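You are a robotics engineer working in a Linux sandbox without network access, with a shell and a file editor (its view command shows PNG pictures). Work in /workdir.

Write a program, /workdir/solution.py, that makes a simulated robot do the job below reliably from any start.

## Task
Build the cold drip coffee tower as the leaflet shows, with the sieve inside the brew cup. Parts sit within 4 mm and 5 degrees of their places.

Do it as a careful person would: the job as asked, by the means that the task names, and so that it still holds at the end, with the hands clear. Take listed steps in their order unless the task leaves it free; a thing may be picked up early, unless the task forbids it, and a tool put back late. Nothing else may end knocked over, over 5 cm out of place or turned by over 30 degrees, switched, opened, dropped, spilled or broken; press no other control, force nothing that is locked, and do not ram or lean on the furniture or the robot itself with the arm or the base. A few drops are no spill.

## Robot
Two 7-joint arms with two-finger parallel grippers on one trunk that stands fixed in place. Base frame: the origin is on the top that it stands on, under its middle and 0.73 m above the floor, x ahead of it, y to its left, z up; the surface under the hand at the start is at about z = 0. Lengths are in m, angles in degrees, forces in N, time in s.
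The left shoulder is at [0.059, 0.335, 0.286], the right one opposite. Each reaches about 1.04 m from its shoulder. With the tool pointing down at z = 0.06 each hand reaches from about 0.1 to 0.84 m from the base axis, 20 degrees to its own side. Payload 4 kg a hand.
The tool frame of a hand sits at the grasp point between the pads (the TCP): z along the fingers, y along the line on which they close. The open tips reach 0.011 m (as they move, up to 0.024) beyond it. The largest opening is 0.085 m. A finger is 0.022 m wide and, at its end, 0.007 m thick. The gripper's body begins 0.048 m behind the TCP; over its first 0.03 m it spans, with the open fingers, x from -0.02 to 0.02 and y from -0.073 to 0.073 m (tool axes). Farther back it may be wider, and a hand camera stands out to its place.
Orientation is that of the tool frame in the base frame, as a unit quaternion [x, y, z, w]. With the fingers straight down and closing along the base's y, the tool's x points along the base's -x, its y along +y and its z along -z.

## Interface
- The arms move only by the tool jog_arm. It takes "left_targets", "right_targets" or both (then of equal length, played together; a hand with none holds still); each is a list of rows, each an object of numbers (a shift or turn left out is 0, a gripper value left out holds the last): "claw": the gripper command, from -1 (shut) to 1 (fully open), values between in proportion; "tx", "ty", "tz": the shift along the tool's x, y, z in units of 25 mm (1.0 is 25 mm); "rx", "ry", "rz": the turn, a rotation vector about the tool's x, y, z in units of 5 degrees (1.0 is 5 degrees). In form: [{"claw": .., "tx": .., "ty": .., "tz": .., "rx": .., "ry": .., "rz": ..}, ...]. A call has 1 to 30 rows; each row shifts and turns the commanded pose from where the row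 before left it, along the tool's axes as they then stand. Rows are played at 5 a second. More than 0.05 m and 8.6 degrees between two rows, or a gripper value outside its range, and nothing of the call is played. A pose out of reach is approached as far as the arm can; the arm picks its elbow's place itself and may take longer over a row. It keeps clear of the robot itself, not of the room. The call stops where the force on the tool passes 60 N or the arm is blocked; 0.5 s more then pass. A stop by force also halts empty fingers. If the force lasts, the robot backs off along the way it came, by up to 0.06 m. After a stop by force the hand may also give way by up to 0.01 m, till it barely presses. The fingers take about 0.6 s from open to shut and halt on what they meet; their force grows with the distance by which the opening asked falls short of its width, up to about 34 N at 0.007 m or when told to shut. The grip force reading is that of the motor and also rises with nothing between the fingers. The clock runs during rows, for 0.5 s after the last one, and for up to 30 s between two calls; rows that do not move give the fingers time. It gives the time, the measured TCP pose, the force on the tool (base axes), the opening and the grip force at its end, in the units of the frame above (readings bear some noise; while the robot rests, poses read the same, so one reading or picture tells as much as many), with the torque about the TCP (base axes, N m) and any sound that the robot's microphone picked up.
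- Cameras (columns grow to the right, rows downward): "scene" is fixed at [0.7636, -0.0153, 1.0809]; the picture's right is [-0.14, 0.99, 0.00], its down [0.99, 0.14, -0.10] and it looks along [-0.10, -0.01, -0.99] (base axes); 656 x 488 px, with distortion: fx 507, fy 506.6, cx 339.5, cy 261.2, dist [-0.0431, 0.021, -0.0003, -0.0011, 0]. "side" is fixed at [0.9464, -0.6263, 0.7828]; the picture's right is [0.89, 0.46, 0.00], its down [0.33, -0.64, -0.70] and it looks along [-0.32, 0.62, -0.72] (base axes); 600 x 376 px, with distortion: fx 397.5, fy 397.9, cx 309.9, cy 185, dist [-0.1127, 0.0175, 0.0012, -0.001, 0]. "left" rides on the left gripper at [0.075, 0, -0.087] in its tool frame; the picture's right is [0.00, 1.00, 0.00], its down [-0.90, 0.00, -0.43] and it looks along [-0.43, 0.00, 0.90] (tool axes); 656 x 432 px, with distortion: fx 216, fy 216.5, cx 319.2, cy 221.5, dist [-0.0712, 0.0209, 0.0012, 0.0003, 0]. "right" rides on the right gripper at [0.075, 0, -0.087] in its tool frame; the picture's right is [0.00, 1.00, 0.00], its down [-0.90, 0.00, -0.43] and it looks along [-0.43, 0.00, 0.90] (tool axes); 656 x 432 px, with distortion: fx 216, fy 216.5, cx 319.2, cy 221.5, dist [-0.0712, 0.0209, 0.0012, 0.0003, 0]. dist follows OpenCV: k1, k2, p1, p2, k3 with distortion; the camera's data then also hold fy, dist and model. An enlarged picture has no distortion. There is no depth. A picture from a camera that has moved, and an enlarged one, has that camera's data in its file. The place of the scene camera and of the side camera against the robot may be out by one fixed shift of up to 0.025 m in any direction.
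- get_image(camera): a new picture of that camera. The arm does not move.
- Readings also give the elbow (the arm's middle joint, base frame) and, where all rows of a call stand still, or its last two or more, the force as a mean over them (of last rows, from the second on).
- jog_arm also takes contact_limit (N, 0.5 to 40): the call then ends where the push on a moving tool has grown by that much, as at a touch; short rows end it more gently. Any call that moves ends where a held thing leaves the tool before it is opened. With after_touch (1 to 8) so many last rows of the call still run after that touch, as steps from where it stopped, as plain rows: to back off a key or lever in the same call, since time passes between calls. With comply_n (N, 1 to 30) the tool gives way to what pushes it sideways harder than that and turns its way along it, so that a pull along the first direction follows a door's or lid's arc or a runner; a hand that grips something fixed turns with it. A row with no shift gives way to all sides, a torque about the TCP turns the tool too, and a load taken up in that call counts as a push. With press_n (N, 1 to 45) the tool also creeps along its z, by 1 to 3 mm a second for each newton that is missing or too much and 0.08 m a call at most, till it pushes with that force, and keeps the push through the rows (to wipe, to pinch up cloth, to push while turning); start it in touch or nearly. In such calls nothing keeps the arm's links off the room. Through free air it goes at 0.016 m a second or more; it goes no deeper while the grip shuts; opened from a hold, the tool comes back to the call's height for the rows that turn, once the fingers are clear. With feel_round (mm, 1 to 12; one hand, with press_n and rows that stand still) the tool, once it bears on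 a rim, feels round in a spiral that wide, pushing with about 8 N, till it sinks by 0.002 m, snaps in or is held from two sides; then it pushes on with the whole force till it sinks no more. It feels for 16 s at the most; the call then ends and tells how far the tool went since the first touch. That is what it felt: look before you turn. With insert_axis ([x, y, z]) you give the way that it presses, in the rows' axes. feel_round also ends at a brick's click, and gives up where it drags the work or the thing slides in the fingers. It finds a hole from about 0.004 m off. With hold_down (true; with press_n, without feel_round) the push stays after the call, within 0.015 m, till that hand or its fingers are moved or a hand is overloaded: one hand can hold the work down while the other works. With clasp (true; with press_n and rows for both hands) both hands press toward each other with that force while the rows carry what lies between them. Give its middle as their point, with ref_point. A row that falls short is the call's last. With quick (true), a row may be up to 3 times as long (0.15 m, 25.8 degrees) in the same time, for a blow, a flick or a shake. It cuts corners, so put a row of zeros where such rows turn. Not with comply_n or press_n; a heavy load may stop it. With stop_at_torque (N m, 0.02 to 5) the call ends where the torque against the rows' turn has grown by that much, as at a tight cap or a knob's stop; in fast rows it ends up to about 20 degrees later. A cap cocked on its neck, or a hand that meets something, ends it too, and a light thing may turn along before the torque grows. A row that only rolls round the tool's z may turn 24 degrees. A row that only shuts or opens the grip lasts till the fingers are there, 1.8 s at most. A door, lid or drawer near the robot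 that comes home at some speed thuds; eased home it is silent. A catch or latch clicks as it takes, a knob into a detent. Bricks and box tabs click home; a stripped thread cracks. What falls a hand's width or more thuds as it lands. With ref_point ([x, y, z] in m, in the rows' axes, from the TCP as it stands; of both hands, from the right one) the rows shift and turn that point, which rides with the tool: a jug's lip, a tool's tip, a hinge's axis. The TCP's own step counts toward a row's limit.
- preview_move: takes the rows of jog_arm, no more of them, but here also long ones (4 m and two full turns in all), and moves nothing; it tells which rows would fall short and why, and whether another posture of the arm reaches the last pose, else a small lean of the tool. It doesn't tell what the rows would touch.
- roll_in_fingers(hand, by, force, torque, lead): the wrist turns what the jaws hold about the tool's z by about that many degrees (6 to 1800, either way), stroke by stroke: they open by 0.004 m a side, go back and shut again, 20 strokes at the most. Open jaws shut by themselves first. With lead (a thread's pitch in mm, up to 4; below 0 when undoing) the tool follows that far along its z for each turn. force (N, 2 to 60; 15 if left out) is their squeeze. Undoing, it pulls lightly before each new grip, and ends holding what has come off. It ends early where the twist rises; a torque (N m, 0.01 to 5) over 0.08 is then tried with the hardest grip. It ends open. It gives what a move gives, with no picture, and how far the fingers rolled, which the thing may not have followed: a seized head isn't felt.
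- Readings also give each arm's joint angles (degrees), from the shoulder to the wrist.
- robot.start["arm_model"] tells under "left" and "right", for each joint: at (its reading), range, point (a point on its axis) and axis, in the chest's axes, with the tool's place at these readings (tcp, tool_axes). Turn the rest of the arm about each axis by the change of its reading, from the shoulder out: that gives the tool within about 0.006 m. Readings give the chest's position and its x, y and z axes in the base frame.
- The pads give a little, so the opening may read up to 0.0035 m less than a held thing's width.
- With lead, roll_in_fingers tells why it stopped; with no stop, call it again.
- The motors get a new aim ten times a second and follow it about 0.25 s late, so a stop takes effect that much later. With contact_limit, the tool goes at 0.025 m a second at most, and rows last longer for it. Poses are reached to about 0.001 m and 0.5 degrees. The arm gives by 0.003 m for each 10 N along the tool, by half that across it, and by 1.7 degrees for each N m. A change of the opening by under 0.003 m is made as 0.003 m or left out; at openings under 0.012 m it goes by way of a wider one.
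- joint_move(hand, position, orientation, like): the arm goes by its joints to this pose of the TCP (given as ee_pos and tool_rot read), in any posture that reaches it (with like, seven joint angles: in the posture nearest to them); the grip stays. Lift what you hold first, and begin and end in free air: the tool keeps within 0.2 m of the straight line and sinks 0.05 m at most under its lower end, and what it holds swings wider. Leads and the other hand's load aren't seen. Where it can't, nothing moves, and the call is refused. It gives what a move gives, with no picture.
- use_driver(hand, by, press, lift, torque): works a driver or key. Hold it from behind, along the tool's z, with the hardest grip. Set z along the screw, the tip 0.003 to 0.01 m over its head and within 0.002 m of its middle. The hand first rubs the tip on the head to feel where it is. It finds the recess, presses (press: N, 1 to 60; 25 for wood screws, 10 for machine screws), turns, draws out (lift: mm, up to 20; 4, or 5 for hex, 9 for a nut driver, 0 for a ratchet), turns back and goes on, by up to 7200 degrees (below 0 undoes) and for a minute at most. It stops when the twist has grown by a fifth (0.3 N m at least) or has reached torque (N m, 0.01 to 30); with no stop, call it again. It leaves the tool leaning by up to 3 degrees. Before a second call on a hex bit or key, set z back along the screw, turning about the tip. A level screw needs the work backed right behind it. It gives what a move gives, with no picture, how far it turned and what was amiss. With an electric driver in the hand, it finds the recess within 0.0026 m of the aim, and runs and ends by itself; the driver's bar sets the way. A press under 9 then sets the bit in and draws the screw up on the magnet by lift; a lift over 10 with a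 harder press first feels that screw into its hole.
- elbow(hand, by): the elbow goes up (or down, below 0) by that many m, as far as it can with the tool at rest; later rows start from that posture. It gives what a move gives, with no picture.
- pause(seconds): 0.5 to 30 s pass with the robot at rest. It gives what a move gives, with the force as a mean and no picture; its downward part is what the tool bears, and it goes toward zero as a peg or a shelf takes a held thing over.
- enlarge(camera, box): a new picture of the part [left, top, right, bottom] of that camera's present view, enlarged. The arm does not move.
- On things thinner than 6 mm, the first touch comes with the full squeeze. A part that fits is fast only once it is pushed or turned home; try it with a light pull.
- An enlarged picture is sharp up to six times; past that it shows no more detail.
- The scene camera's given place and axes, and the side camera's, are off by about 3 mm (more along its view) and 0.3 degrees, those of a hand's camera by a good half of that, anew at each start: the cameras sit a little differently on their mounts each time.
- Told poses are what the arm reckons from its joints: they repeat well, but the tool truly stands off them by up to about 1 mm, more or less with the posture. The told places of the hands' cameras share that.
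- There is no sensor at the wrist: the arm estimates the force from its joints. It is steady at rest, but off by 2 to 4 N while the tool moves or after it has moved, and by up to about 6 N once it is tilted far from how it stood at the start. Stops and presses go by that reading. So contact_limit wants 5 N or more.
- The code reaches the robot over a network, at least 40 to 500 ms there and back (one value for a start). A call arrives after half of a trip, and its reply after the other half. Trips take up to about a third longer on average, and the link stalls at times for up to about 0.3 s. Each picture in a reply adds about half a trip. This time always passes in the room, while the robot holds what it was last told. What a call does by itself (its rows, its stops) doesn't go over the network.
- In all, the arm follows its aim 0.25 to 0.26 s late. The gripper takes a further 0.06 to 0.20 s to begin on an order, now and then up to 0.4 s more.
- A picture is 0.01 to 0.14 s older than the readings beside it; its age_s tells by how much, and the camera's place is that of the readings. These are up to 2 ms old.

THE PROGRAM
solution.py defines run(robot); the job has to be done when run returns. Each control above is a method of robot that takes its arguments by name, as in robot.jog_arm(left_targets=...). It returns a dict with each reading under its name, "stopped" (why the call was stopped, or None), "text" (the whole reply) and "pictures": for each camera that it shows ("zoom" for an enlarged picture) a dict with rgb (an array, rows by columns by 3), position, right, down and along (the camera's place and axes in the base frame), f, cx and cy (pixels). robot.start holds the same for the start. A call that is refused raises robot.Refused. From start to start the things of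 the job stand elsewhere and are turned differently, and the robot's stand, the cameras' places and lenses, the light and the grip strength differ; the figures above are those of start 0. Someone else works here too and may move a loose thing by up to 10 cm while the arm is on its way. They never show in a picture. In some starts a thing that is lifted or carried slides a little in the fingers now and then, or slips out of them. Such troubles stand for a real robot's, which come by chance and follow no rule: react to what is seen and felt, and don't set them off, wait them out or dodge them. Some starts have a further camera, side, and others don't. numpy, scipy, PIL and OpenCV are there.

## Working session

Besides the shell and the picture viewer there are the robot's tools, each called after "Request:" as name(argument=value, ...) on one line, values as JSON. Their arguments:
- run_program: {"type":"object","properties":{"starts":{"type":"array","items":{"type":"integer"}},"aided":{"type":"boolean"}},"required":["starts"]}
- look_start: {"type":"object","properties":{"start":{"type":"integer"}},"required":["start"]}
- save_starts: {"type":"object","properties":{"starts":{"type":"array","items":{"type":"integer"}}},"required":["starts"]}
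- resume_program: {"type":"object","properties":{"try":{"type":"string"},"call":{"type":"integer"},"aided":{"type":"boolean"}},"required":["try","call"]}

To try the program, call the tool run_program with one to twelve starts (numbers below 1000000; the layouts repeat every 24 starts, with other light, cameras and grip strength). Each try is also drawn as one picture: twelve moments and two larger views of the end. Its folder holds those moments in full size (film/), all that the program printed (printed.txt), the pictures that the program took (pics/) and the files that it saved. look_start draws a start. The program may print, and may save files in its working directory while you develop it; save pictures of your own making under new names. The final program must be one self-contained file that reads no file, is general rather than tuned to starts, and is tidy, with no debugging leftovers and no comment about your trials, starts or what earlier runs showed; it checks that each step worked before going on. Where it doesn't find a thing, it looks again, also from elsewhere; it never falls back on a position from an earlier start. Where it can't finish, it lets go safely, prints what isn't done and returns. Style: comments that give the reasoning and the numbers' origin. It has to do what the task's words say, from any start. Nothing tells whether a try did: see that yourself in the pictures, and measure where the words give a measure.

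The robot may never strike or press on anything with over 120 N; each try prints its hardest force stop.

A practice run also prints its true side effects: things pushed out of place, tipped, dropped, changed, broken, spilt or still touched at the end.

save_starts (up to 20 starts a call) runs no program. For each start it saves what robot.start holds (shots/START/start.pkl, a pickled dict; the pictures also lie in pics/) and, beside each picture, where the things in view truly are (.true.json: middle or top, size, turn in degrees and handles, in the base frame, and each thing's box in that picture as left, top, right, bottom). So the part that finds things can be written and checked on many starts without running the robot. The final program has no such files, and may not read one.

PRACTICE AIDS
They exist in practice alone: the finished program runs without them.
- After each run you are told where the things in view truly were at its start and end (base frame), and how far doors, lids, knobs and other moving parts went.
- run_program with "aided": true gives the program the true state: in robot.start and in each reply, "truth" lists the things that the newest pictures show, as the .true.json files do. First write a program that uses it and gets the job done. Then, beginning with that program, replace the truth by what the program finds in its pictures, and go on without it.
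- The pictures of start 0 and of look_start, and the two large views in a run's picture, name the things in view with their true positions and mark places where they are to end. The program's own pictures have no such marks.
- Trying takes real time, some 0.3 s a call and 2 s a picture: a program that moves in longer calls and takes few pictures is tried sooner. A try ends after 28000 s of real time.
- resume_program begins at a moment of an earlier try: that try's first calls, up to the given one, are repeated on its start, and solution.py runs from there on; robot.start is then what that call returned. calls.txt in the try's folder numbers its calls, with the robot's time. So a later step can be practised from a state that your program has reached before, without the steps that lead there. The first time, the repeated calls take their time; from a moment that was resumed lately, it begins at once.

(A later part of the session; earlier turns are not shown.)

```bash
cd /workdir && cat src/a_head.py src/b_shapes.py
```

```text
"""Builds the cold drip coffee tower, in the order of the leaflet's steps.

Every part is a turned shape of known size, so it is found and measured by laying its edges on those in the pictures.
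The scene camera finds the parts and keeps track of them. The hands' cameras, calibrated on the tower's base, measure a
part before it is gripped, and again against the tower while one hand holds it and the other watches from the side.
The joints leave under 1 mm of play, so each part is lined up by sight and lowered slowly, with a stop at a touch.

Stock is taken anew before each step. A part that has been moved, has slipped or has toppled is sought and taken again.
Lengths are in m and angles in radians, except where a docstring or a factor MM or DEG says otherwise.
"""
import contextlib
import functools
import itertools

import cv2
import numpy as np
from scipy.spatial.transform import Rotation

MM = 0.001
DEG = np.pi / 180
UP = np.array([0.0, 0.0, 1.0])
HANDS = ("left", "right")


class Trouble(Exception):
    """A step did not work."""


class Upset(Trouble):
    """Something has happened that may have harmed the tower."""


class Hopeless(Trouble):
    """To go on would do no good, or would only knock down what is left of the tower."""


class Askew(Trouble):
    """A part is at its place, but does not sit right in it."""


class Lost(Trouble):
    """A thing is no longer where it was thought to be."""

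    def __init__(self, thing, why):
        super().__init__(f"the {thing.shape.name} {why}")
        self.thing = thing


class Slipped(Lost, Upset):
    """A thing has fallen out of the hand, perhaps onto the tower."""


# ---------------------------------------------------------------- geometry

def norm(v):
    return np.linalg.norm(v, axis=-1)


def dot(a, b):
    return np.sum(a * b, -1)


def unit(v):
    v = np.asarray(v, float)
    return v / np.maximum(norm(v), 1e-12)[..., None]


def turn(vector):
    """The matrix of a rotation vector (radians)."""
    return Rotation.from_rotvec(vector).as_matrix()


def turn_between(a, b):
    """The rotation vector, in the axes of a, that takes orientation a to b."""
    return Rotation.from_matrix(np.swapaxes(a, -1, -2) @ b).as_rotvec()


def angle(a, b):
    return np.arccos(np.clip(dot(unit(a), unit(b)), -1, 1))


def swing(a, b):
    """The shortest rotation vector that takes direction a to b."""
    return unit(np.cross(a, b)) * angle(a, b)


def frame_on(axis, hint=(0.01, 0.0, 1.0)):
    """A frame with its z along axis and its x as near to hint as it can be: upward, or else ahead."""
    z = unit(axis)
    x = np.asarray(hint, float) - z * (z @ hint)
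    x = unit(x if norm(x) > 1e-3 else np.cross(z, (0.3, 0.9, 0.1)))
    return np.stack([x, np.cross(z, x), z], 1)


def around(count, start=0.0):
    """So many unit vectors evenly round the z axis."""
    t = start + np.arange(count) * 2 * np.pi / count
    return np.stack([np.cos(t), np.sin(t), 0 * t], 1)


class Pose:
    """A place p and an orientation R, or a whole stack of them; a * b is b as seen from a's parent."""

    def __init__(self, p, R=np.eye(3)):
        p, R = np.array(p, float), np.array(R, float)
        stack = np.broadcast_shapes(p.shape[:-1], R.shape[:-2])
        self.p, self.R = np.broadcast_to(p, stack + (3,)), np.broadcast_to(R, stack + (3, 3))

    def __mul__(self, other):
        return Pose(self.p + np.einsum("...ij,...j->...i", self.R, other.p), self.R @ other.R)

    def __getitem__(self, index):
        return Pose(self.p[index], self.R[index])

    @property
    def axis(self):
        return self.R[..., 2]

    def inverse(self):
        return Pose(-self.R.T @ self.p, self.R.T)

    def at(self, local):
        return np.asarray(local) @ np.swapaxes(self.R, -1, -2) + (self.p if self.p.ndim == 1 else self.p[:, None])

    def local(self, points):
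        return (np.asarray(points) - self.p) @ self.R

    def shifted(self, by):
        return Pose(self.p + by, self.R)

    def raised_to(self, z):
        return self.shifted(UP * (z - self.p[2]))

    def twisted(self, twist, about):
        """Turned about that point by the rotation vector twist[3:], then shifted by twist[:3]."""
        R = turn(twist[3:])
        return Pose(about + R @ (self.p - about) + twist[:3], R @ self.R)


def spins(count):
    """So many turns evenly round the z axis."""
    return Pose(np.zeros(3), turn(np.outer(np.arange(count) * 2 * np.pi / count, UP)))


# ---------------------------------------------------------------- the parts

class Shape:
    """A turned part. All figures are given in mm, with z = 0 at the part's lower end.

    outline: its (r, z) section, counter-clockwise.
    paint:   (colour, r, z) of spots that tell it from other round things.
    grips:   (width, z0, z1) of the stretches that the pads may hold.
    deeper:  how far the pads are to reach below a stretch so short that a slide of a few mm would drop the part.
    faint:   corners of the outline that show no edge to be trusted.
    opaque:  the sections that block the view, where part of it is glass.
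    holes:   radius of the three post holes on the pitch circle.
    tip:     (r, z) of the brass that only one end of a long part has.
    lies:    the tilt of its axis in degrees when it lies on its side, which follows from the outline.
    """
    CELL, BORDER = 0.5 * MM, 50 * MM

    def __init__(self, name, outline, paint=(), grips=(), deeper=0, faint=(), opaque=None, holes=None, tip=None, lies=90):
        self.name, self.deeper, self.lies = name, deeper * MM, lies
        self.outline = np.array(outline, float) * MM
        self.paint = [(colour, r * MM, z * MM) for colour, r, z in paint]
        self.grips = np.array(grips, float).reshape(-1, 3) * MM
        self.corners = [corner for corner, raw in zip(self.outline, outline) if raw[0] > 0 and raw not in faint]
        self.holes = holes and holes * MM
        self.tip = tip and (tip[0] * MM, tip[1] * MM)
        self.turns = 3 if holes else 48  # how many ways round its axis it may be taken or set
        self.radius, self.height = self.outline.max(0)
        self.faces = sorted(z for r, z in self.outline if r == self.radius)  # of its widest stretch
        self.bound = np.hypot(self.radius, self.height / 2)
        self.stands = max(r for r, z in self.outline if z == 0) > 0.08 * self.height  # safely, on the bare mat
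        self.sides = list(zip(self.outline, np.roll(self.outline, -1, 0)))
        self.walls = MM * np.array([(a, b) for section in opaque or [outline]
                                    for a, b in zip(section, section[1:] + section[:1]) if a[0] or b[0]], float)
        section = np.zeros((int((self.height + 2 * self.BORDER) / self.CELL),
                            int((self.radius + self.BORDER) / self.CELL)), np.uint8)
        cv2.fillPoly(section, [np.round((self.outline + (0, self.BORDER)) / self.CELL).astype(np.int32)], 1)
        self.gaps = self.CELL * (cv2.distanceTransform(1 - section, cv2.DIST_L2, 5)
                                 - cv2.distanceTransform(section, cv2.DIST_L2, 5))
        self.skin = np.concatenate([r * around(max(6, int(2 * np.pi * r / (8 * MM)))) + UP * z for a, b in self.sides
                                    for r, z in np.linspace(a, b, 1 + int(norm(b - a) / (8 * MM)), endpoint=False)])

    def gap(self, points):
        """The distance of points (part frame) from the part: below 0 inside, and not told beyond BORDER."""
        rows = np.clip((points[..., 2] + self.BORDER) / self.CELL + 0.5, 0, self.gaps.shape[0] - 1)
        columns = np.minimum(np.hypot(points[..., 0], points[..., 1]) / self.CELL + 0.5, self.gaps.shape[1] - 1)
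        return self.gaps[rows.astype(int), columns.astype(int)]

    def blocks(self, points, eye):
        """Which points (part frame) the part hides from the eye."""
        hidden = np.zeros(len(points), bool)
        way = unit(eye - points)
        near = norm(np.cross(UP * self.height / 2 - points, way)) < self.bound
        p, d = points[near].T[..., None], way[near].T[..., None]
        # Each wall lies on the cone dz * r = level + dr * z, which a ray meets at the roots of a quadratic.
        (r0, z0), (dr, dz) = self.walls[:, 0].T, (self.walls[:, 1] - self.walls[:, 0]).T
        level = dz * r0 + dr * (p[2] - z0)
        a = dz ** 2 * (d[0] ** 2 + d[1] ** 2) - (dr * d[2]) ** 2 + 1e-30
        b = dz ** 2 * (p[0] * d[0] + p[1] * d[1]) - dr * d[2] * level
        c = dz ** 2 * (p[0] ** 2 + p[1] ** 2) - level ** 2
        for sign in (-1, 1):
            t = (sign * np.sqrt(np.maximum(b * b - a * c, 0)) - b) / a
            q = p + t * d
            r, z = np.hypot(q[0], q[1]) - r0, q[2] - z0
            along, across = (r * dr + z * dz) / (dr ** 2 + dz ** 2), (r * dz - z * dr) / np.hypot(dr, dz)
            hidden[near] |= ((t > 0.3 * MM) & (along > 0) & (along < 1) & (np.abs(across) < 0.005 * MM)).any(1)
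        return hidden

    def edges(self, eye, spacing):
        """Points and tangents (part frame) along the creases and side outlines, as they lie for that eye."""
        points, tangents = [], []
        circles = [(r, UP * z) for r, z in self.corners]
        if self.holes:
            circles += [(self.holes, PITCH * way + UP * self.faces[int(eye[2] > 0)]) for way in around(3)]
        for r, centre in circles:
            ways = around(int(np.clip(2 * np.pi * r / spacing, 8, 100)))
            points.append(centre + r * ways)
            tangents.append(np.cross(UP, ways))
        distance, bearing = np.hypot(eye[0], eye[1]), np.arctan2(eye[1], eye[0])
        for (r0, z0), (r1, z1) in self.sides:
            if z1 - z0 < 2 * MM:
                continue
            # The outline lies where the wall's normal is square to the line of sight.
            cosine = (r0 + (r1 - r0) / (z1 - z0) * (eye[2] - z0)) / max(distance, 1e-6)
            if abs(cosine) >= 1:
                continue
            for side in (-1, 1):
                way = around(1, bearing + side * np.arccos(cosine))[0]
                a, b = r0 * way + UP * z0, r1 * way + UP * z1
                count = int(np.clip(norm(np.cross(b - a, unit(eye - a))) / spacing, 1, 40))
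                points.append(a + (b - a) * ((np.arange(count) + 0.5) / count)[:, None])
                tangents.append(np.tile(unit(b - a), (count, 1)))
        return np.concatenate(points), np.concatenate(tangents)

    def lying(self, way):
        """Its axis when it lies on its side with its top that way."""
        return unit(way * (1, 1, 0)) * np.sin(self.lies * DEG) + UP * np.cos(self.lies * DEG)

    def resting(self, middle, axis, level):
        """The pose with the middle over that point and the lowest corner on that level."""
        pose = Pose(np.asarray(middle) - unit(axis) * self.height / 2, frame_on(axis))
        lowest = np.min(self.outline[:, 1] * pose.axis[2] - self.outline[:, 0] * np.hypot(*pose.axis[:2]))
        return pose.shifted(UP * (level - lowest - pose.p[2]))


# The sizes were measured on enlarged pictures of the parts.
PITCH = 60 * MM  # radius of the circle on which the three posts stand
BASE = Shape("base", [(0, 0), (80, 0), (80, 20), (37.2, 20), (37.2, 25), (34.4, 25), (31.4, 22), (31.4, 20), (0, 20)],
             [("dark", 50, 20), ("dark", 72, 20), ("dark", 15, 20)], faint=[(80, 0), (31.4, 22)], holes=6.4)
CARAFE = Shape("carafe", [(0, 0), (27.5, 0), (30, 3), (30, 50.5), (23, 66.5), (23, 82), (19, 82), (19, 66.5), (0, 66.5)],
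               [("black", 21, 82), ("black", 21, 66.5)], [(46, 66.5, 82), (60, 3, 50.5)], faint=[(27.5, 0), (30, 3)],
               opaque=[[(19, 66.5), (23, 66.5), (23, 82), (19, 82)]])
LONG_POST = Shape("long post", [(0, 0), (4, 0), (6, 3), (6, 14), (11, 14), (11, 130), (4.9, 130), (4.9, 146),
                                (2.7, 152), (0, 152)],
                  [("light", 11, 40), ("light", 11, 75), ("light", 11, 110), ("light", 9, 130)], [(22, 14, 130)],
                  faint=[(6, 3), (4.9, 146)], tip=(4.9, 148))
# The flat pad in a ring's hole bears on its two edges, which makes the rim 2.3 mm wider to hold.
RING = Shape("ring", [(26.8, 0), (78, 0), (78, 9), (26.8, 9)], [("dark", 36, 9), ("dark", 72, 9)], [(53.5, 0, 9)],
             deeper=5.5, holes=5.6)
CUP = Shape("cup", [(0, 0), (24.3, 0), (26, 2), (26, 32), (32, 32), (32, 36), (26, 36), (26, 60), (24, 60), (23, 59),
                    (23, 4.5), (0, 4.5)],
            [("grey", 29, 36), ("grey", 25, 60), ("grey", 12, 4.5)], [(52, 36, 60)],
            faint=[(24.3, 0), (23, 59)], lies=79)
SIEVE = Shape("sieve", [(0, 0), (21.3, 0), (22, 0.8), (22, 3.6), (20, 4), (3, 4), (3, 31.5), (7, 31.5), (7, 42), (6, 44),
                        (0, 44)],
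              [("grey", 19, 4), ("grey", 12, 4), ("brass", 3, 44), ("yellow", 7, 37)], [(14, 31.5, 43)],
              deeper=6, faint=[(21.3, 0), (7, 42)], tip=(7, 39), lies=111)
DISH = Shape("dish", [(0, 0), (22.5, 0), (22.5, 7), (27, 7), (27, 22), (25, 22), (23, 20), (23, 11.6), (0, 11.6)],
             [("grey", 26, 22), ("grey", 4, 11.6), ("grey", 21, 11.6), ("grey", 16, 0)], [(54, 7, 22)],
             faint=[(22.5, 0), (23, 20)])
SHORT_POST = Shape("short post", [(0, 15), (5.2, 15), (5.2, 2), (6.7, 0), (11, 0), (11, 85), (4.5, 85), (4.5, 94),
                                  (2.5, 99), (0, 99)],
                   [("dark", 11, 20), ("dark", 11, 45), ("dark", 11, 70), ("dark", 9, 85)], [(22, 0, 85)],
                   faint=[(5.2, 15), (5.2, 2), (4.5, 94)], tip=(4.5, 92))
SPOUT = [(0, 0), (3, 0), (5, 5), (5, 15.4), (22, 15.4), (26, 19.5), (26, 29), (30, 29), (30, 33)]
RESERVOIR = Shape("reservoir", SPOUT + [(30, 104), (27, 104), (27, 33), (0, 33)],
                  [("blue", 26, 40), ("blue", 26, 70), ("blue", 26, 100), ("blue", 14, 33)], [(60, 33, 104)],
                  faint=[(5, 5), (26, 19.5), (27, 33)], opaque=[SPOUT + [(0, 33)]], tip=(5, 8))
LID = Shape("lid", [(3.5, 0), (24.7, 0), (26.5, 2.5), (26.5, 7), (30, 7), (30, 19), (5.6, 19), (3.5, 16.5)],
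            [("light", 11, 19), ("light", 24, 19), ("light", 11, 0), ("light", 21, 0)], [(60, 7, 19)], faint=[(26.5, 2.5)])
ROD = Shape("rod", [(0, 0), (1, 0), (3, 6), (3, 81), (7.8, 81), (7.8, 96), (6.8, 97), (0, 97)],
            [("brass", 4, 97), ("light", 7.8, 89)], [(16, 81, 97), (6, 6, 81)], faint=[(1, 0), (3, 6)],
            tip=(7.8, 90), lies=86.3)
STAND = Shape("stand", [(17, 0), (30, 0), (30, 17), (17, 17)], [("light", 24, 17)])
# What the parts are laid out on counts only as something to keep off, so these sizes are rounded up.
RACK = Shape("rack", [(0, 0), (32, 0), (32, 14.5), (0, 14.5)])
PEG = Shape("peg", [(0, 0), (6, 0), (6, 14), (0, 14)])
BLOCK = Shape("block", [(0, 0), (22, 0), (22, 30), (0, 30)])
BARS = Shape("bars", [(31, 0), (73, 0), (73, 9), (31, 9)])


class Thing:
    """A shape at a pose."""

    def __init__(self, shape, pose):
        self.shape, self.pose = shape, pose

    @property
    def middle(self):
        return self.pose.at(UP * self.shape.height / 2)

    @property
    def skin(self):
        return self.pose.at(self.shape.skin)

    @property
    def silhouette(self):
        """Points 3 mm apart along its edges, as they lie for an eye high over it."""
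        return self.pose.at(self.shape.edges(self.pose.local(self.middle + UP), 3 * MM)[0])

    def box(self, margin):
        """The low and high corners of a box round the thing."""
        axis = self.pose.axis
        half = np.abs(axis) * self.shape.height / 2 + np.sqrt(np.maximum(1 - axis ** 2, 0)) * self.shape.radius + margin
        return self.middle - half, self.middle + half

    def surroundings(self, margin):
        """The thing's outside, pushed out by the margin."""
        skin = self.skin
        return skin + margin * unit(skin - self.middle)

    @property
    def upright(self):
        return angle(self.pose.axis, UP) < 8 * DEG

    def matches(self, other):
        """Whether the other is the same shape at much the same pose."""
        return (other.shape is self.shape and norm(self.middle - other.middle) < 12 * MM
                and angle(self.pose.axis, other.pose.axis) < 25 * DEG)

    def gap(self, points):
        return self.shape.gap(self.pose.local(points))

    def blocks(self, points, eye):
        return self.shape.blocks(self.pose.local(points), self.pose.local(eye))

    def twisted(self, twist, about):
        return Thing(self.shape, self.pose.twisted(twist, about))

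    def reversed(self):
        """The thing end for end, with its longest wall where it is now."""
        a, b = max(self.shape.sides, key=lambda side: side[1][1] - side[0][1])
        return self.twisted(np.r_[0, 0, 0, self.pose.R[:, 0] * np.pi], self.pose.at(UP * (a[1] + b[1]) / 2))
```

```bash
cd /workdir && cat src/d_arm.py
```

```text
# ---------------------------------------------------------------- the arms

DOWN = np.diag([-1.0, 1.0, -1.0])  # the tool pointing straight down
WIDEST = 85 * MM
ELBOW_UP = [-27, 13, 0, 85, 0, 82, 58]  # either arm's joint angles when it is parked with the elbow straight up


def fingertip(opening):
    """How far the fingertips stand beyond the TCP: 11 mm when open, 24 mm when shut, on links 57.5 mm long."""
    return 11 * MM + np.sqrt((57.5 * MM) ** 2 - (opening / 2 - 5.5 * MM) ** 2) - 44 * MM


@functools.cache
def hand_boxes(opening):
    """Low and high corners (tool frame) of boxes round the hand. The fingers' are tight, the others have 3 mm to spare."""
    half, end = opening / 2 / MM, fingertip(opening) / MM
    finger = [((-11, half, end - 37.5), (11, half + 7.5, end)),
              ((-7, half + 7.5, end - 37.5), (7, half + 13.5, end - 6)),
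              ((-20, half, -48), (20, half + 33, end - 37.5)),
              ((-20, half, -48), (20, half / 2 + 52, end - 55))]
    other = [((x0, -y1, z0), (x1, -y0, z1)) for (x0, y0, z0), (x1, y1, z1) in finger]
    knuckles = 67 + half * 9 / 42.5  # they draw in as the fingers shut
    palm, wrist = ((-23, -knuckles, -95), (23, knuckles, -47)), ((-58, -50, -360), (50, 50, -88))
    camera = ((30, -30, -115), (97, 30, -76))
    return np.array(finger + other + [palm, wrist, camera]) * MM


@functools.cache
def hand_skin(opening):
    """Points on the faces of those boxes, closest together on the smallest."""
    points = []
    for low, high in hand_boxes(opening):
        spacing = np.clip(np.prod(high - low) ** (1 / 3) / 4, 5 * MM, 18 * MM)
        lines = [np.linspace(a, b, 2 + int((b - a) / spacing)) for a, b in zip(low, high)]
        block = np.stack(np.meshgrid(*lines), -1).reshape(-1, 3)
        points.append(block[np.any(np.isclose(block, low) | np.isclose(block, high), 1)])
    return np.concatenate(points)


class Hand:
    """A hand at one moment, as something that hides things and is to be kept off."""

    def __init__(self, pose, opening):
        self.pose = pose
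        boxes = hand_boxes(round(float(np.clip(opening, 0, WIDEST)), 3))
        self.low, self.high = boxes[:, 0] - 2 * MM, boxes[:, 1] + 2 * MM

    def blocks(self, points, eye):
        p, way = self.pose.local(points)[:, None], ((eye - points) @ self.pose.R)[:, None] + 1e-12
        crossings = np.sort([(self.low - p) / way, (self.high - p) / way], 0)
        enter, leave = crossings[0].max(-1), crossings[1].min(-1)
        # A box that the ray leaves only beyond the eye is the camera's own housing.
        return np.any((enter < leave) & (leave > 0) & (leave < 1), 1)

    def gap(self, points):
        """The distance from a sausage that holds the whole hand and wrist."""
        q = self.pose.local(points)
        return norm(q - UP * np.clip(q[..., 2:], -0.3, -0.06)) - 0.11


class Arm:
    """One arm with its hand and camera. Its poses are the told ones plus the offset that the camera has shown."""

    def __init__(self, robot, name, readings):
        self.robot, self.name, self.readings = robot, name, readings
        self.side = 1 if name == "left" else -1
        self.camera = Camera(robot, name)
        self.mount = self.pose.inverse() * camera_pose(self.camera.lens)
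        model = robot.start["arm_model"][name]
        chest = Pose(readings["chest position"], np.transpose(readings["chest axes"]))
        first, second, _, elbow, _, wrist, _, tcp = chest.at([*model["point"], model["tcp"]])
        self.shoulder = np.r_[first[:2], second[2]]
        self.upper, self.fore, self.beyond = norm(elbow - second), norm(wrist - elbow), norm(tcp - wrist)
        self.load = None  # the thing held,
        self.in_hand = None  # its pose in the tool frame,
        self.held_width = None  # and the opening read on it

    @property
    def pose(self):
        return Pose(self.readings[self.name + "_ee_pos"] + self.camera.offset,
                    Rotation.from_quat(self.readings[self.name + "_tool_rot"]).as_matrix())

    @property
    def opening(self):
        return self.readings[self.name + "_gripper_width"]

    @property
    def hand(self):
        return Hand(self.pose, self.opening)

    @property
    def skin(self):
        """Points on the hand and its load, in the tool frame."""
        skin = hand_skin(round(float(np.clip(self.opening, 0, WIDEST)), 3))
        return np.r_[skin, self.in_hand.at(self.load.shape.skin)] if self.load else skin

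    def look(self, points, hands=()):
        return self.camera.look((self.pose * self.mount).shifted(-self.camera.offset), points, [self.hand, *hands])

    def pinched(self, thing):
        """The thing as flat pads hold a round part: its axis midway between them and square to their closing line."""
        if thing.shape.holes:
            return thing
        held = self.pose.inverse() * thing.pose
        pinch = held.p + held.axis * dot(UP * 12 * MM - held.p, held.axis)
        twist = np.r_[0, -pinch[1], 0, swing(held.axis, held.axis * (1, 0, 1))]
        return Thing(thing.shape, self.pose * held.twisted(twist, pinch))

    def wrist_line(self, tool):
        """The distance and way from the shoulder to the wrist, and the ways up and to the left across that line."""
        line = tool.p - tool.axis * self.beyond - self.shoulder
        way = unit(line)
        high = unit(UP - way * way[..., 2:])
        return norm(line), way, high, np.cross(high, way)

    @property
    def swivel(self):
        """How far the elbow is turned from its top about that line."""
        _, _, high, left = self.wrist_line(self.pose)
        elbow = self.readings[self.name + "_elbow"] - self.shoulder
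        return np.arctan2(elbow @ left, elbow @ high)

    def forearm(self, tool):
        """The wrist's distance, the forearm's way and the elbow's hinge at these tool poses, with the present swivel."""
        reach, way, high, left = self.wrist_line(tool)
        bulge = np.cos(self.swivel) * high + np.sin(self.swivel) * left
        cosine = np.clip((self.fore ** 2 - self.upper ** 2 + reach ** 2) / (2 * reach * self.fore), -1, 1)[..., None]
        return reach, cosine * way - np.sqrt(1 - cosine ** 2) * bulge, np.cross(bulge, way)

    def cloud(self, tool, skin):
        """For each tool pose, the points of skin, followed by points round the forearm, which is about 90 mm thick."""
        _, way, hinge = self.forearm(tool)
        forearm = Pose(tool.p - tool.axis * self.beyond, np.stack([hinge, np.cross(way, hinge), way], -1))
        sleeve = np.concatenate([45 * MM * around(12) - UP * back for back in np.linspace(0, self.fore, 12)])
        return np.concatenate([tool.at(skin), forearm.at(sleeve)], -2)

    def posture(self, tool):
        """The wrist's distance and its three angles at these tool poses."""
        reach, way, hinge = self.forearm(tool)
        sweep = np.arctan2(dot(tool.axis, hinge), dot(tool.axis, np.cross(hinge, way)))
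        roll = np.arctan2(-dot(way, tool.R[..., 1]), dot(way, tool.R[..., 0]))
        return reach, sweep, angle(way, tool.axis), roll

    def strain(self, tool):
        """0 where the arm is at ease and 1 where plans end; the joints' limits and the straight wrist lie at 1.5 or more."""
        reach, sweep, bend, roll = self.posture(tool)
        longest = self.upper + self.fore
        return np.max([0 * reach, (reach - longest + 0.075) / 0.05, (0.36 - reach) / 0.06, (np.abs(sweep) / DEG - 90) / 40,
                       (bend / DEG - 96) / 14, (35 - bend / DEG) / 15, (np.abs(roll) / DEG - 105) / 45], 0)

    def line(self, a, b, stride, ease=False):
        """Poses from a straight to b, rolling the way round on which the last joint does not pass its stop."""
        lean = swing(a.axis, b.axis)
        roll = turn_between(turn(lean) @ a.R, b.R)[2]
        roll += 2 * np.pi * np.round((self.posture(b)[3] - self.posture(a)[3] - roll) / (2 * np.pi))
        steps = [1.0] * int(np.ceil(max(norm(b.p - a.p) / stride, np.hypot(norm(lean), roll) / (8 * DEG), 0.5)))
        if ease and len(steps) > 1:
            steps = [0.25, 0.6, *steps[1:], 0.6, 0.25]
        shares = (np.cumsum([0, *steps]) / sum(steps))[:, None]
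        return Pose(a.p + shares * (b.p - a.p), turn(shares * lean) @ a.R @ turn(shares * roll * UP))

    def check_load(self):
        """The fingers close in when the load is gone, but also when it has slid to where it is thinner."""
        self.load.pose = self.pose * self.in_hand
        if self.opening < max(self.held_width - 6 * MM, self.held_width / 2):
            self.readings.update(self.robot.pause(seconds=1))
            if self.opening < 2 * MM:
                lost, self.load = self.load, None
                raise Slipped(lost, "slipped out of the fingers")
            # It has sunk by a pad's length or so, and must not be taken to hang higher than it does.
            self.load.pose = self.load.pose.shifted(-UP * 25 * MM)
            self.in_hand, self.held_width = self.pose.inverse() * self.load.pose, self.opening
            raise Trouble(f"the {self.load.shape.name} has slid far in the fingers")

    def jog(self, rows, **options):
        """Plays the rows. Tells why they were stopped, if they were."""
        for first in range(0, len(rows), 30):
            self.readings.update(self.robot.jog_arm(**{self.name + "_targets": rows[first:first + 30]}, **options))
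            if self.load:
                self.check_load()
            if "thud" in self.readings["text"]:
                raise Upset("something was heard to fall")
            if self.readings["stopped"]:
                return self.readings["stopped"]
        return None

    def rows(self, goal, stride, ease):
        poses = self.line(self.pose, goal, stride, ease)
        shifts = np.einsum("ni,nij->nj", np.diff(poses.p, axis=0), poses.R[:-1]) / (25 * MM)
        turns = turn_between(poses.R[:-1], poses.R[1:]) / (5 * DEG)
        return [dict(zip(("tx", "ty", "tz", "rx", "ry", "rz"), map(float, row))) for row in np.c_[shifts, turns]]

    def move(self, goal, stride=40 * MM, within=6 * MM):
        """Goes straight through free air, and makes up what is left while that is more than within."""
        for _ in range(3):
            stopped = self.jog(self.rows(goal, stride, True) + [{}])
            if stopped:
                raise Upset(f"the {self.name} arm was stopped: {stopped}")
            left = norm(self.pose.p - goal.p) + 0.08 * norm(turn_between(self.pose.R, goal.R))
            if left < within:
                return
        if left > within + 3 * MM:
            raise Trouble(f"the {self.name} arm does not reach {np.round(goal.p, 3)}")

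    def raise_elbow(self):
        """The elbow drifts out as the hand is turned, till the wrist meets a stop or the forearm lies low over the mat."""
        if abs(self.swivel) > 12 * DEG:
            with contextlib.suppress(self.robot.Refused):  # plans then go by the elbow as it is
                self.readings.update(self.robot.elbow(hand=self.name, by=0.3))

    def unwind(self, goal):
        """If the shoulder or the wrist stands the other way round, where it soon meets a stop, goes there by the joints."""
        angles = self.readings[self.name + "_joint angles"]
        if abs(angles[0]) > 90 or min(angles[1], angles[5]) < 0:
            with contextlib.suppress(self.robot.Refused):  # it is tried again whenever the arm is parked
                self.readings.update(self.robot.joint_move(
                    hand=self.name, position=(goal.p - self.camera.offset).tolist(),
                    orientation=Rotation.from_matrix(goal.R).as_quat().tolist(), like=ELBOW_UP))

    def feel(self, goal, stride):
        """Goes slowly and stops at a touch; 7 N is just over what the force reading may err by. Tells the way left."""
        self.jog(self.rows(goal, stride, False), contact_limit=7)
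        return norm(self.pose.p - goal.p)

    def grip(self, opening):
        self.jog([{"claw": float(np.clip(2 * opening / WIDEST - 1, -1, 1))}])
```

```bash
cd /workdir && cat src/f_plan.py
```

```text
# ---------------------------------------------------------------- planning

HOVER = 90 * MM  # how far back along its axis the hand looks at a part, before a grip and after one
ARRIVAL = 30 * MM  # a part arrives this high over its mouth, in case it has slid down in the fingers
FINGER = 10 * MM  # about the radius of the shut fingertips, which measure 15 by 22 mm
STRIDE = 4 * MM  # of a push


class Place:
    """Where a part goes: at an offset from the thing that bears it (figures in mm).

    entry: how far it travels from the mouth to its seat. drop: how far above the seat the fingers must let go.
    """

    def __init__(self, support, offset, entry, drop=0):
        self.support, self.offset = support, Pose(np.multiply(offset, MM))
        self.entry, self.drop = entry * MM, drop * MM
        self.release = (2 if drop else 4) * MM  # each finger opens by this much; less where there is no room

    @property
    def pose(self):
        return self.support.pose * self.offset


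class Grasp:
    """The tool's pose in a part's frame, the width held, the room beside each open finger, and how poor a hold it is."""

    def __init__(self, pose, width, slack, cost):
        self.pose, self.width, self.slack, self.cost = pose, width, slack, cost


def covered(pose, width, z0, z1):
    """How much of a stretch of a part's axis lies between the pads, with the tool at that pose in the part's frame."""
    x, _, z = pose.local(np.outer(np.arange(z0 + 0.25 * MM, z1, 0.5 * MM), UP)).T
    # The pad's working face is 18 mm wide and reaches from 2 to 30 mm behind the tip.
    return np.sum((np.abs(x) < 9 * MM) & (np.abs(fingertip(width) - 16 * MM - z) < 14 * MM)) * 0.5 * MM


@functools.cache
def grasps(shape):
    """Every way to hold the shape across its axis, the best first. A ring is held by its rim, between two holes."""
    found = []
    for rank, (width, z0, z1) in enumerate(shape.grips):
        heights = z1 + np.r_[np.arange(12, -18, -1.5), np.arange(-18, (z0 - z1) / MM, -12)] * MM
        mounts = [Pose(np.zeros(3))]
        tilts = [0] + [sign * tilt for tilt in (8, 15, 22, 30, 45, 60, 75, 90, 105, 120, 135) for sign in (1, -1)]
        if shape.holes:
            rim = Pose(around(6)[1] * (shape.radius - width / 2), turn(-30 * DEG * UP))
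            mounts, tilts = [rim, rim * spins(2)[1]], [0]
        for tilt, lying in itertools.product(tilts, (False, True)):
            R, options, kept = turn((0, tilt * DEG, 0)) @ DOWN, [], []
            offs = np.array((0, 4, 7, 10, 13) if abs(tilt) > 20 else (0,)) * MM  # of the pad's middle from the axis
            if lying:  # on a thin part that lies on the mat, the corner of the pad has to stay 3 mm over the mat
                corner = np.abs(R[0]) @ (11, 0, 15) * MM
                offs = [corner - max(width / 2 - 3 * MM, 3 * MM)] if abs(tilt) >= 30 and width < 30 * MM else []
            for height, off in itertools.product(heights, offs):
                pose = Pose((np.sign(tilt) * off, 0, height) - R[:, 2] * (fingertip(width) - 15 * MM), R)
                contact, shallow = covered(pose, width, z0, z1), shape.deeper - covered(pose, width, z0 - shape.deeper, z0)
                if contact >= 3.5 * MM and shape.gap((mounts[0] * pose).at(hand_skin(width + 6 * MM))).min() >= 2 * MM:
                    options.append((abs(tilt) / 18 + 5 * (1 - contact / min(z1 - z0, 28 * MM)) + off / (10 * MM)
                                    + shallow / (4 * MM) + (z1 - height) / (60 * MM) + 3 * rank, pose))
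            for cost, pose in sorted(options, key=lambda option: option[0]):
                if all(norm(pose.p - other) > (1 + min(abs(tilt) / 8, 3) + cost / 3 * bool(tilt)) * MM for other in kept):
                    kept.append(pose.p)
                    found += [Grasp(mount * pose, width, slack * MM, cost + extra)
                              for mount in mounts for slack, extra in ((8, 0), (4, 1.5))]
    return sorted(found, key=lambda grasp: grasp.cost)


def pushed(thing, obstacles, starts, ways):
    """For each start of a fingertip: the thing's twists on the mat, stride by stride, as the tip goes 0.13 m along its way.

    Points of the plane are complex numbers here, and the fingertip and the obstacles are discs. The thing gives way to
    them by the least move that it can. Where it jams, its twist is NaN.
    """
    outline, starts, ways = (points @ (1, 1j, 0) for points in (thing.silhouette - thing.middle, starts - thing.middle, ways))
    radii = np.array([FINGER] + [obstacle.shape.radius for obstacle in obstacles])
    discs = np.tile([0j] + [(obstacle.middle - thing.middle) @ (1, 1j, 0) for obstacle in obstacles], (len(starts), 1))
    each, shift, spin, twists = np.arange(len(starts)), 0 * starts, np.zeros(len(starts)), []
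    for travel in np.arange(STRIDE, 0.135, STRIDE):
        discs[:, 0] = starts + ways * travel
        for _ in range(8):  # the deepest overlap is undone, over and over
            levers = np.outer(np.exp(1j * spin), outline)
            offs = (levers + shift[:, None])[..., None] - discs[:, None]
            point, disc = np.divmod((radii - np.abs(offs)).reshape(len(each), -1).argmax(1), len(radii))
            off = offs[each, point, disc]
            depth, normal = np.maximum(radii[disc] - np.abs(off), 0), off / np.abs(off)
            lever = np.imag(levers[each, point].conj() * normal)
            force = depth / (1 + lever ** 2 / outline.var())
            shift, spin = shift + force * normal, spin + force * lever / outline.var()
        twists.append(np.c_[shift.real, shift.imag, np.zeros((len(each), 3)), np.where(depth < MM, spin, np.nan)])
    return np.swapaxes(twists, 0, 1)


class Planner:
    """Chooses hands, grasps and ways. Costs are in no unit: 1 is about as bad as a grasp tilted by 18 degrees."""

    def __init__(self, table, arms):
        self.table, self.arms = table, arms
        self.random = np.random.default_rng(0)
        self.whim = 0.0  # grows with each failure, so that the same choice is not made again

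    def other(self, arm):
        return self.arms[1 - self.arms.index(arm)]

    def easiest(self, arm, tools, ways, skin, thing, ample, limit):
        """The cost and index of the best of the tool poses, each of which must also be good when shifted by the ways.

        With no limit to the cost, a choice made earlier is being checked; it may then use up the margins that it left.
        """
        least, bearable, limit = (0, 1.25, np.inf) if limit is None else (1.5 * MM, 1, limit)
        ways = np.array([np.broadcast_to(way, tools.p.shape) for way in ways])
        strains = np.max([arm.strain(tools.shifted(way)) for way in ways], 0)
        costs = 3 * strains ** 2 + 0.1 * np.abs(arm.posture(tools)[3]) + self.whim * self.random.random(len(strains))
        order = np.argsort(costs)
        order = order[(strains[order] <= bearable) & (costs[order] < limit)]
        order = order[tools[order].at(skin)[..., 2].min(-1) > self.table.level + least]
        if len(order):  # a sample of the points rules most of them out quickly
            order = order[self.table.clearance(tools[order].at(skin[::11]), [thing]) > least]
        best = None
        for index in order:
            if costs[index] >= limit - 0.1:
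                break
            gap = self.table.clearance(arm.cloud(tools[index].shifted(ways[:, index]), skin), [thing]).min()
            cost = costs[index] + 3 * max(0, 1 - gap / ample) ** 2
            if gap > least and cost < limit:
                limit, best = cost, index
        return (np.inf, None) if best is None else (limit, best)

    def taking(self, arm, thing, grasp, turns, limit=None):
        tools = thing.pose * turns * grasp.pose
        ways = [np.zeros(3), -tools.axis * HOVER / 2, -tools.axis * HOVER, UP * 60 * MM]
        return self.easiest(arm, tools, ways, hand_skin(grasp.width + 2 * grasp.slack), thing, 10 * MM, limit)

    def setting(self, arm, thing, held, width, place, limit=None):
        """The cost and the tool's pose for letting go there, with the tool at the pose held in the part's frame."""
        tools = place.pose.shifted(UP * place.drop) * spins(thing.shape.turns) * held
        ways = [np.zeros(3), -tools.axis * HOVER, UP * (place.entry - place.drop + ARRIVAL)]
        skin = np.r_[hand_skin(width), hand_skin(width + 2 * place.release)]
        cost, index = self.easiest(arm, tools, ways, skin, thing, 4 * MM, limit)
        return cost, None if index is None else tools[index]

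    def choose(self, things, place):
        """The arm, the thing, the grasp and its turn that suit both the taking and the setting down; None if none do."""
        best, limit = None, np.inf
        turns = spins(things[0].shape.turns)
        for grasp in grasps(things[0].shape):
            if grasp.cost > limit - 0.3:
                break
            for arm, thing in itertools.product(self.arms, things):
                beyond = max(arm.side * (self.table.foot - thing.middle)[1], 0)  # the arm would lie across the tower
                cost = grasp.cost + 0.5 * beyond + 30 * beyond ** 2 + 0.3 + self.whim * self.random.random()
                taking, index = self.taking(arm, thing, grasp, turns, limit - cost)
                if index is not None:
                    cost += taking
                    cost += self.setting(arm, thing, grasp.pose, grasp.width, place, limit - cost)[0]
                    if cost < limit:
                        limit, best = cost, (arm, thing, grasp, turns[index:index + 1])
        return best

    def pushes(self, thing):
        """Pushes on the thing from all round: the cost of where each leaves it, and the fingertip's start and shift."""
        table, outline, lines = self.table, thing.silhouette, []
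        for heading, aside in itertools.product(frame_on(UP, thing.pose.axis) @ spins(16).R, np.arange(-6, 7) * 12 * MM):
            along, across, _ = Pose(thing.middle, heading).local(outline).T
            met = along[np.abs(across - aside) < FINGER / 2]
            if len(met):
                lines.append((thing.middle + heading @ (met.min() - FINGER - 6 * MM, aside, 0), heading[:, 0]))
        # The base and the fixtures turn it aside, unless it lies over them. It must keep off what could be pushed along.
        fixed = [other for other in (table.tower[0], *table.fixtures)
                 if -4 * MM < norm((outline - other.middle)[:, :2]).min() - other.shape.radius < 0.13]
        least = min(table.clearance(thing.skin, [thing, *fixed]), MM)
        for (start, way), track in zip(lines, pushed(thing, fixed, *np.swapaxes(lines, 0, 1))):
            for strides in range(6, len(track) + 1, 3):
                twist = track[strides - 1]
                if np.isnan(track[:strides]).any() or norm(twist - track[strides - 4]) < 2 * MM:  # jammed, or left behind
                    break
                there = thing.twisted(twist, thing.middle)
                if table.clearance(there.skin, [thing, *fixed]) < least:
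                    break
                cramped = max(30 * MM - table.clearance(there.skin, [thing]), 0)
                # The more it turns, the less sure it is where it ends.
                cost = 40 * table.awkwardness(there.middle) + 100 * cramped + abs(twist[5]) + 2 / strides
                yield cost + self.whim * self.random.random(), start, way * STRIDE * strides

    def shoving(self, thing):
        """The arm, and two poses between which its shut fingers push the thing into the open; None if there is no way."""
        skin, best, limit = hand_skin(0), None, np.inf
        tips = skin[skin[:, 2] > fingertip(0) - MM]
        leans = turn(np.concatenate([lean * DEG * around(12) for lean in (10, 25, 40, 55)]))
        for cost, start, push in sorted(self.pushes(thing), key=lambda option: option[0]):
            if cost >= limit:
                break
            R = (leans[:, None] @ frame_on(UP, push) @ spins(4).R @ DOWN).reshape(-1, 3, 3)
            tools = Pose(start - R[..., 2] * fingertip(0), R)
            tools = tools.shifted(np.outer(self.table.level + 1.6 * MM - tools.at(tips)[..., 2].min(1), UP))
            tools = tools[thing.gap(tools.at(skin)).min(1) > 2 * MM]
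            ways = [share * push - back * tools.axis for share in (0, 0.5, 1) for back in (0, HOVER)]
            for arm in self.arms if len(tools.p) else ():
                effort, index = self.easiest(arm, tools, ways, skin, thing, 10 * MM, limit - cost)
                if index is not None:
                    limit, best = cost + effort, (arm, tools[index], tools[index].shifted(push))
        return best

    def way_out(self, arm):
        """Poses that take a part just gripped clear: a lift or, where a ring overhangs it, a pull out from under that."""
        def cost(stops):
            legs = [arm.line(a, b, 8 * MM)[1:] for a, b in zip([arm.pose, *stops], stops)]
            gap = self.table.clearance(np.concatenate([arm.cloud(leg, arm.skin) for leg in legs]), [arm.load]).min()
            return norm(stops[1].p - arm.pose.p) - 30 * min(gap, 6 * MM) + max(arm.strain(stops[1]) - 1, 0)

        offs = (arm.load.skin - self.table.foot) * (1, 1, 0)
        roofed = any(part.shape is RING and part.middle[2] > arm.load.middle[2] + 20 * MM for part in self.table.tower)
        if not roofed or norm(offs).min() > RING.radius + 6 * MM:
            return [arm.pose.shifted(UP * 35 * MM)]  # out of the deepest fixture, which is 30 mm
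        pulls = [way * (RING.radius + 15 * MM - np.min(offs @ way)) for way in around(24)]
        lifts = [arm.pose.shifted(UP * lift * MM) for lift in (12, 24, 35)]
        return min(([lift, lift.shifted(pull)] for lift in lifts for pull in pulls if norm(pull) < 0.15), key=cost)

    def route(self, arm, goal):
        """Poses to pass on the way to the goal: up, across and down, with a way round at either end if need be."""
        start, skin, without, hand = arm.pose, arm.skin, [arm.load], self.other(arm).hand
        low, high = sorted((start, goal), key=lambda pose: pose.p[2])
        options = []
        for level in low.p[2] + np.arange(0, 0.36, 0.02):
            top = max(level, high.p[2])
            options.append([low.raised_to(level), high.raised_to(top)])
            if level < top - 0.03:
                vias = [*high.shifted(0.17 * around(8)), *Pose(low.p + 0.12 * around(8), low.R).shifted(UP * (top - low.p[2]))]
                options += [[low.raised_to(level), via.raised_to(level), via, high] for via in vias]
        if low is goal:
            options = [stops[::-1] for stops in options]
        # What slips out of a low hand falls less far, so height costs as well as length.
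        costs = [norm(np.diff([pose.p for pose in (start, *stops, goal)], axis=0)).sum() + 0.03 * len(stops)
                 + 0.5 * min(pose.p[2] for pose in stops) for stops in options]
        bearable = max(1.3, arm.strain(start) + 0.05, arm.strain(goal) + 0.05)
        ample = 22 * MM if arm.load else 35 * MM
        at_start = self.table.clearance(arm.cloud(start, skin), without)
        best, limit = None, np.inf
        for index in np.argsort(costs):
            if costs[index] >= limit:
                break
            stops = options[index] + [goal]
            up, *across, down = [arm.line(a, b, 25 * MM) for a, b in zip([start, *stops], stops)]
            if max(arm.strain(leg).max() for leg in (*across, down)) > bearable:
                continue
            clouds = np.concatenate([arm.cloud(leg, skin) for leg in across])
            gap = min(self.table.clearance(clouds, without, hand).min(), clouds[..., 2].min() - self.table.level)
            cost = costs[index] + 20 * max(0, ample - gap)
            if gap > 4 * MM and cost < limit and self.table.clearance(arm.cloud(down, skin), without).min() > 1 * MM:
                # A tight way up is the last resort, but it is the only way for a part that is still in its hole.
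                cost += self.table.clearance(arm.cloud(up, skin), without).min() < min(3 * MM, at_start - 0.5 * MM)
                if cost < limit:
                    best, limit = stops, cost
        if best is None:
            raise Trouble(f"the {arm.name} arm has no clear way to {np.round(goal.p, 3)}")
        return best

    def vantage(self, arm, centre, eyes, costs):
        """The easiest tool pose that puts the camera at one of the eyes, each with a cost of its own, facing centre."""
        ahead, across = arm.mount.axis, arm.mount.R[:, 0]
        sights = [frame_on(ahead + aside * across).T for aside in (0, -0.5, 0.5)]
        rolls = spins(12).R
        R = np.array([frame_on(centre - eye) @ rolls @ sight for eye in eyes for sight in sights]).reshape(-1, 3, 3)
        tools = Pose(np.repeat(eyes, 36, 0) - R @ arm.mount.p, R)
        strains = arm.strain(tools)
        costs = (np.repeat(costs, 36) + 2 * strains ** 2 + 0.6 * angle(tools.axis, -UP) ** 2
                 + 0.15 * norm(turn_between(arm.pose.R, R)))
        for index in np.argsort(costs):
            cloud = arm.cloud(tools[index], arm.skin)
            gap = self.table.clearance(cloud, [arm.load], self.other(arm).hand)
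            if strains[index] < 1 and min(gap, cloud[:, 2].min() - self.table.level) > 45 * MM:
                return tools[index]
        raise Trouble(f"the {arm.name} arm has no place to look from")

    @staticmethod
    def side_eyes(arm, centre):
        """Places on the arm's own side from which to look across at the centre, with the fingers well away from it."""
        return np.array([centre + 0.37 * (np.cos(rise) * around(1, arm.side * bearing)[0] + np.sin(rise) * UP)
                         for rise in np.array((20, 30, 42)) * DEG for bearing in np.arange(45, 136, 15) * DEG])

    def watch_pose(self, arm, place):
        """Where the other hand sees the held part and what bears it, along the closing line, about which a part swings."""
        watcher, thing = self.other(arm), arm.load
        mouth = place.pose.p + UP * place.entry
        seated = Thing(thing.shape, thing.pose.shifted(place.pose.p - thing.pose.p))
        points = np.r_[seated.skin, thing.skin]
        eyes = self.side_eyes(watcher, mouth)
        seen = np.array([in_sight(points, eye, [*self.table.things(thing), arm.hand]).mean() for eye in eyes])
        along = np.abs(unit(eyes - mouth) @ arm.pose.R[:, 1])
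        costs = 3 * (1 - seen) + 2 * (1 - along) + 2 * self.whim * self.random.random(len(eyes))
        return self.vantage(watcher, (mouth + thing.middle) / 2, eyes, costs)
```

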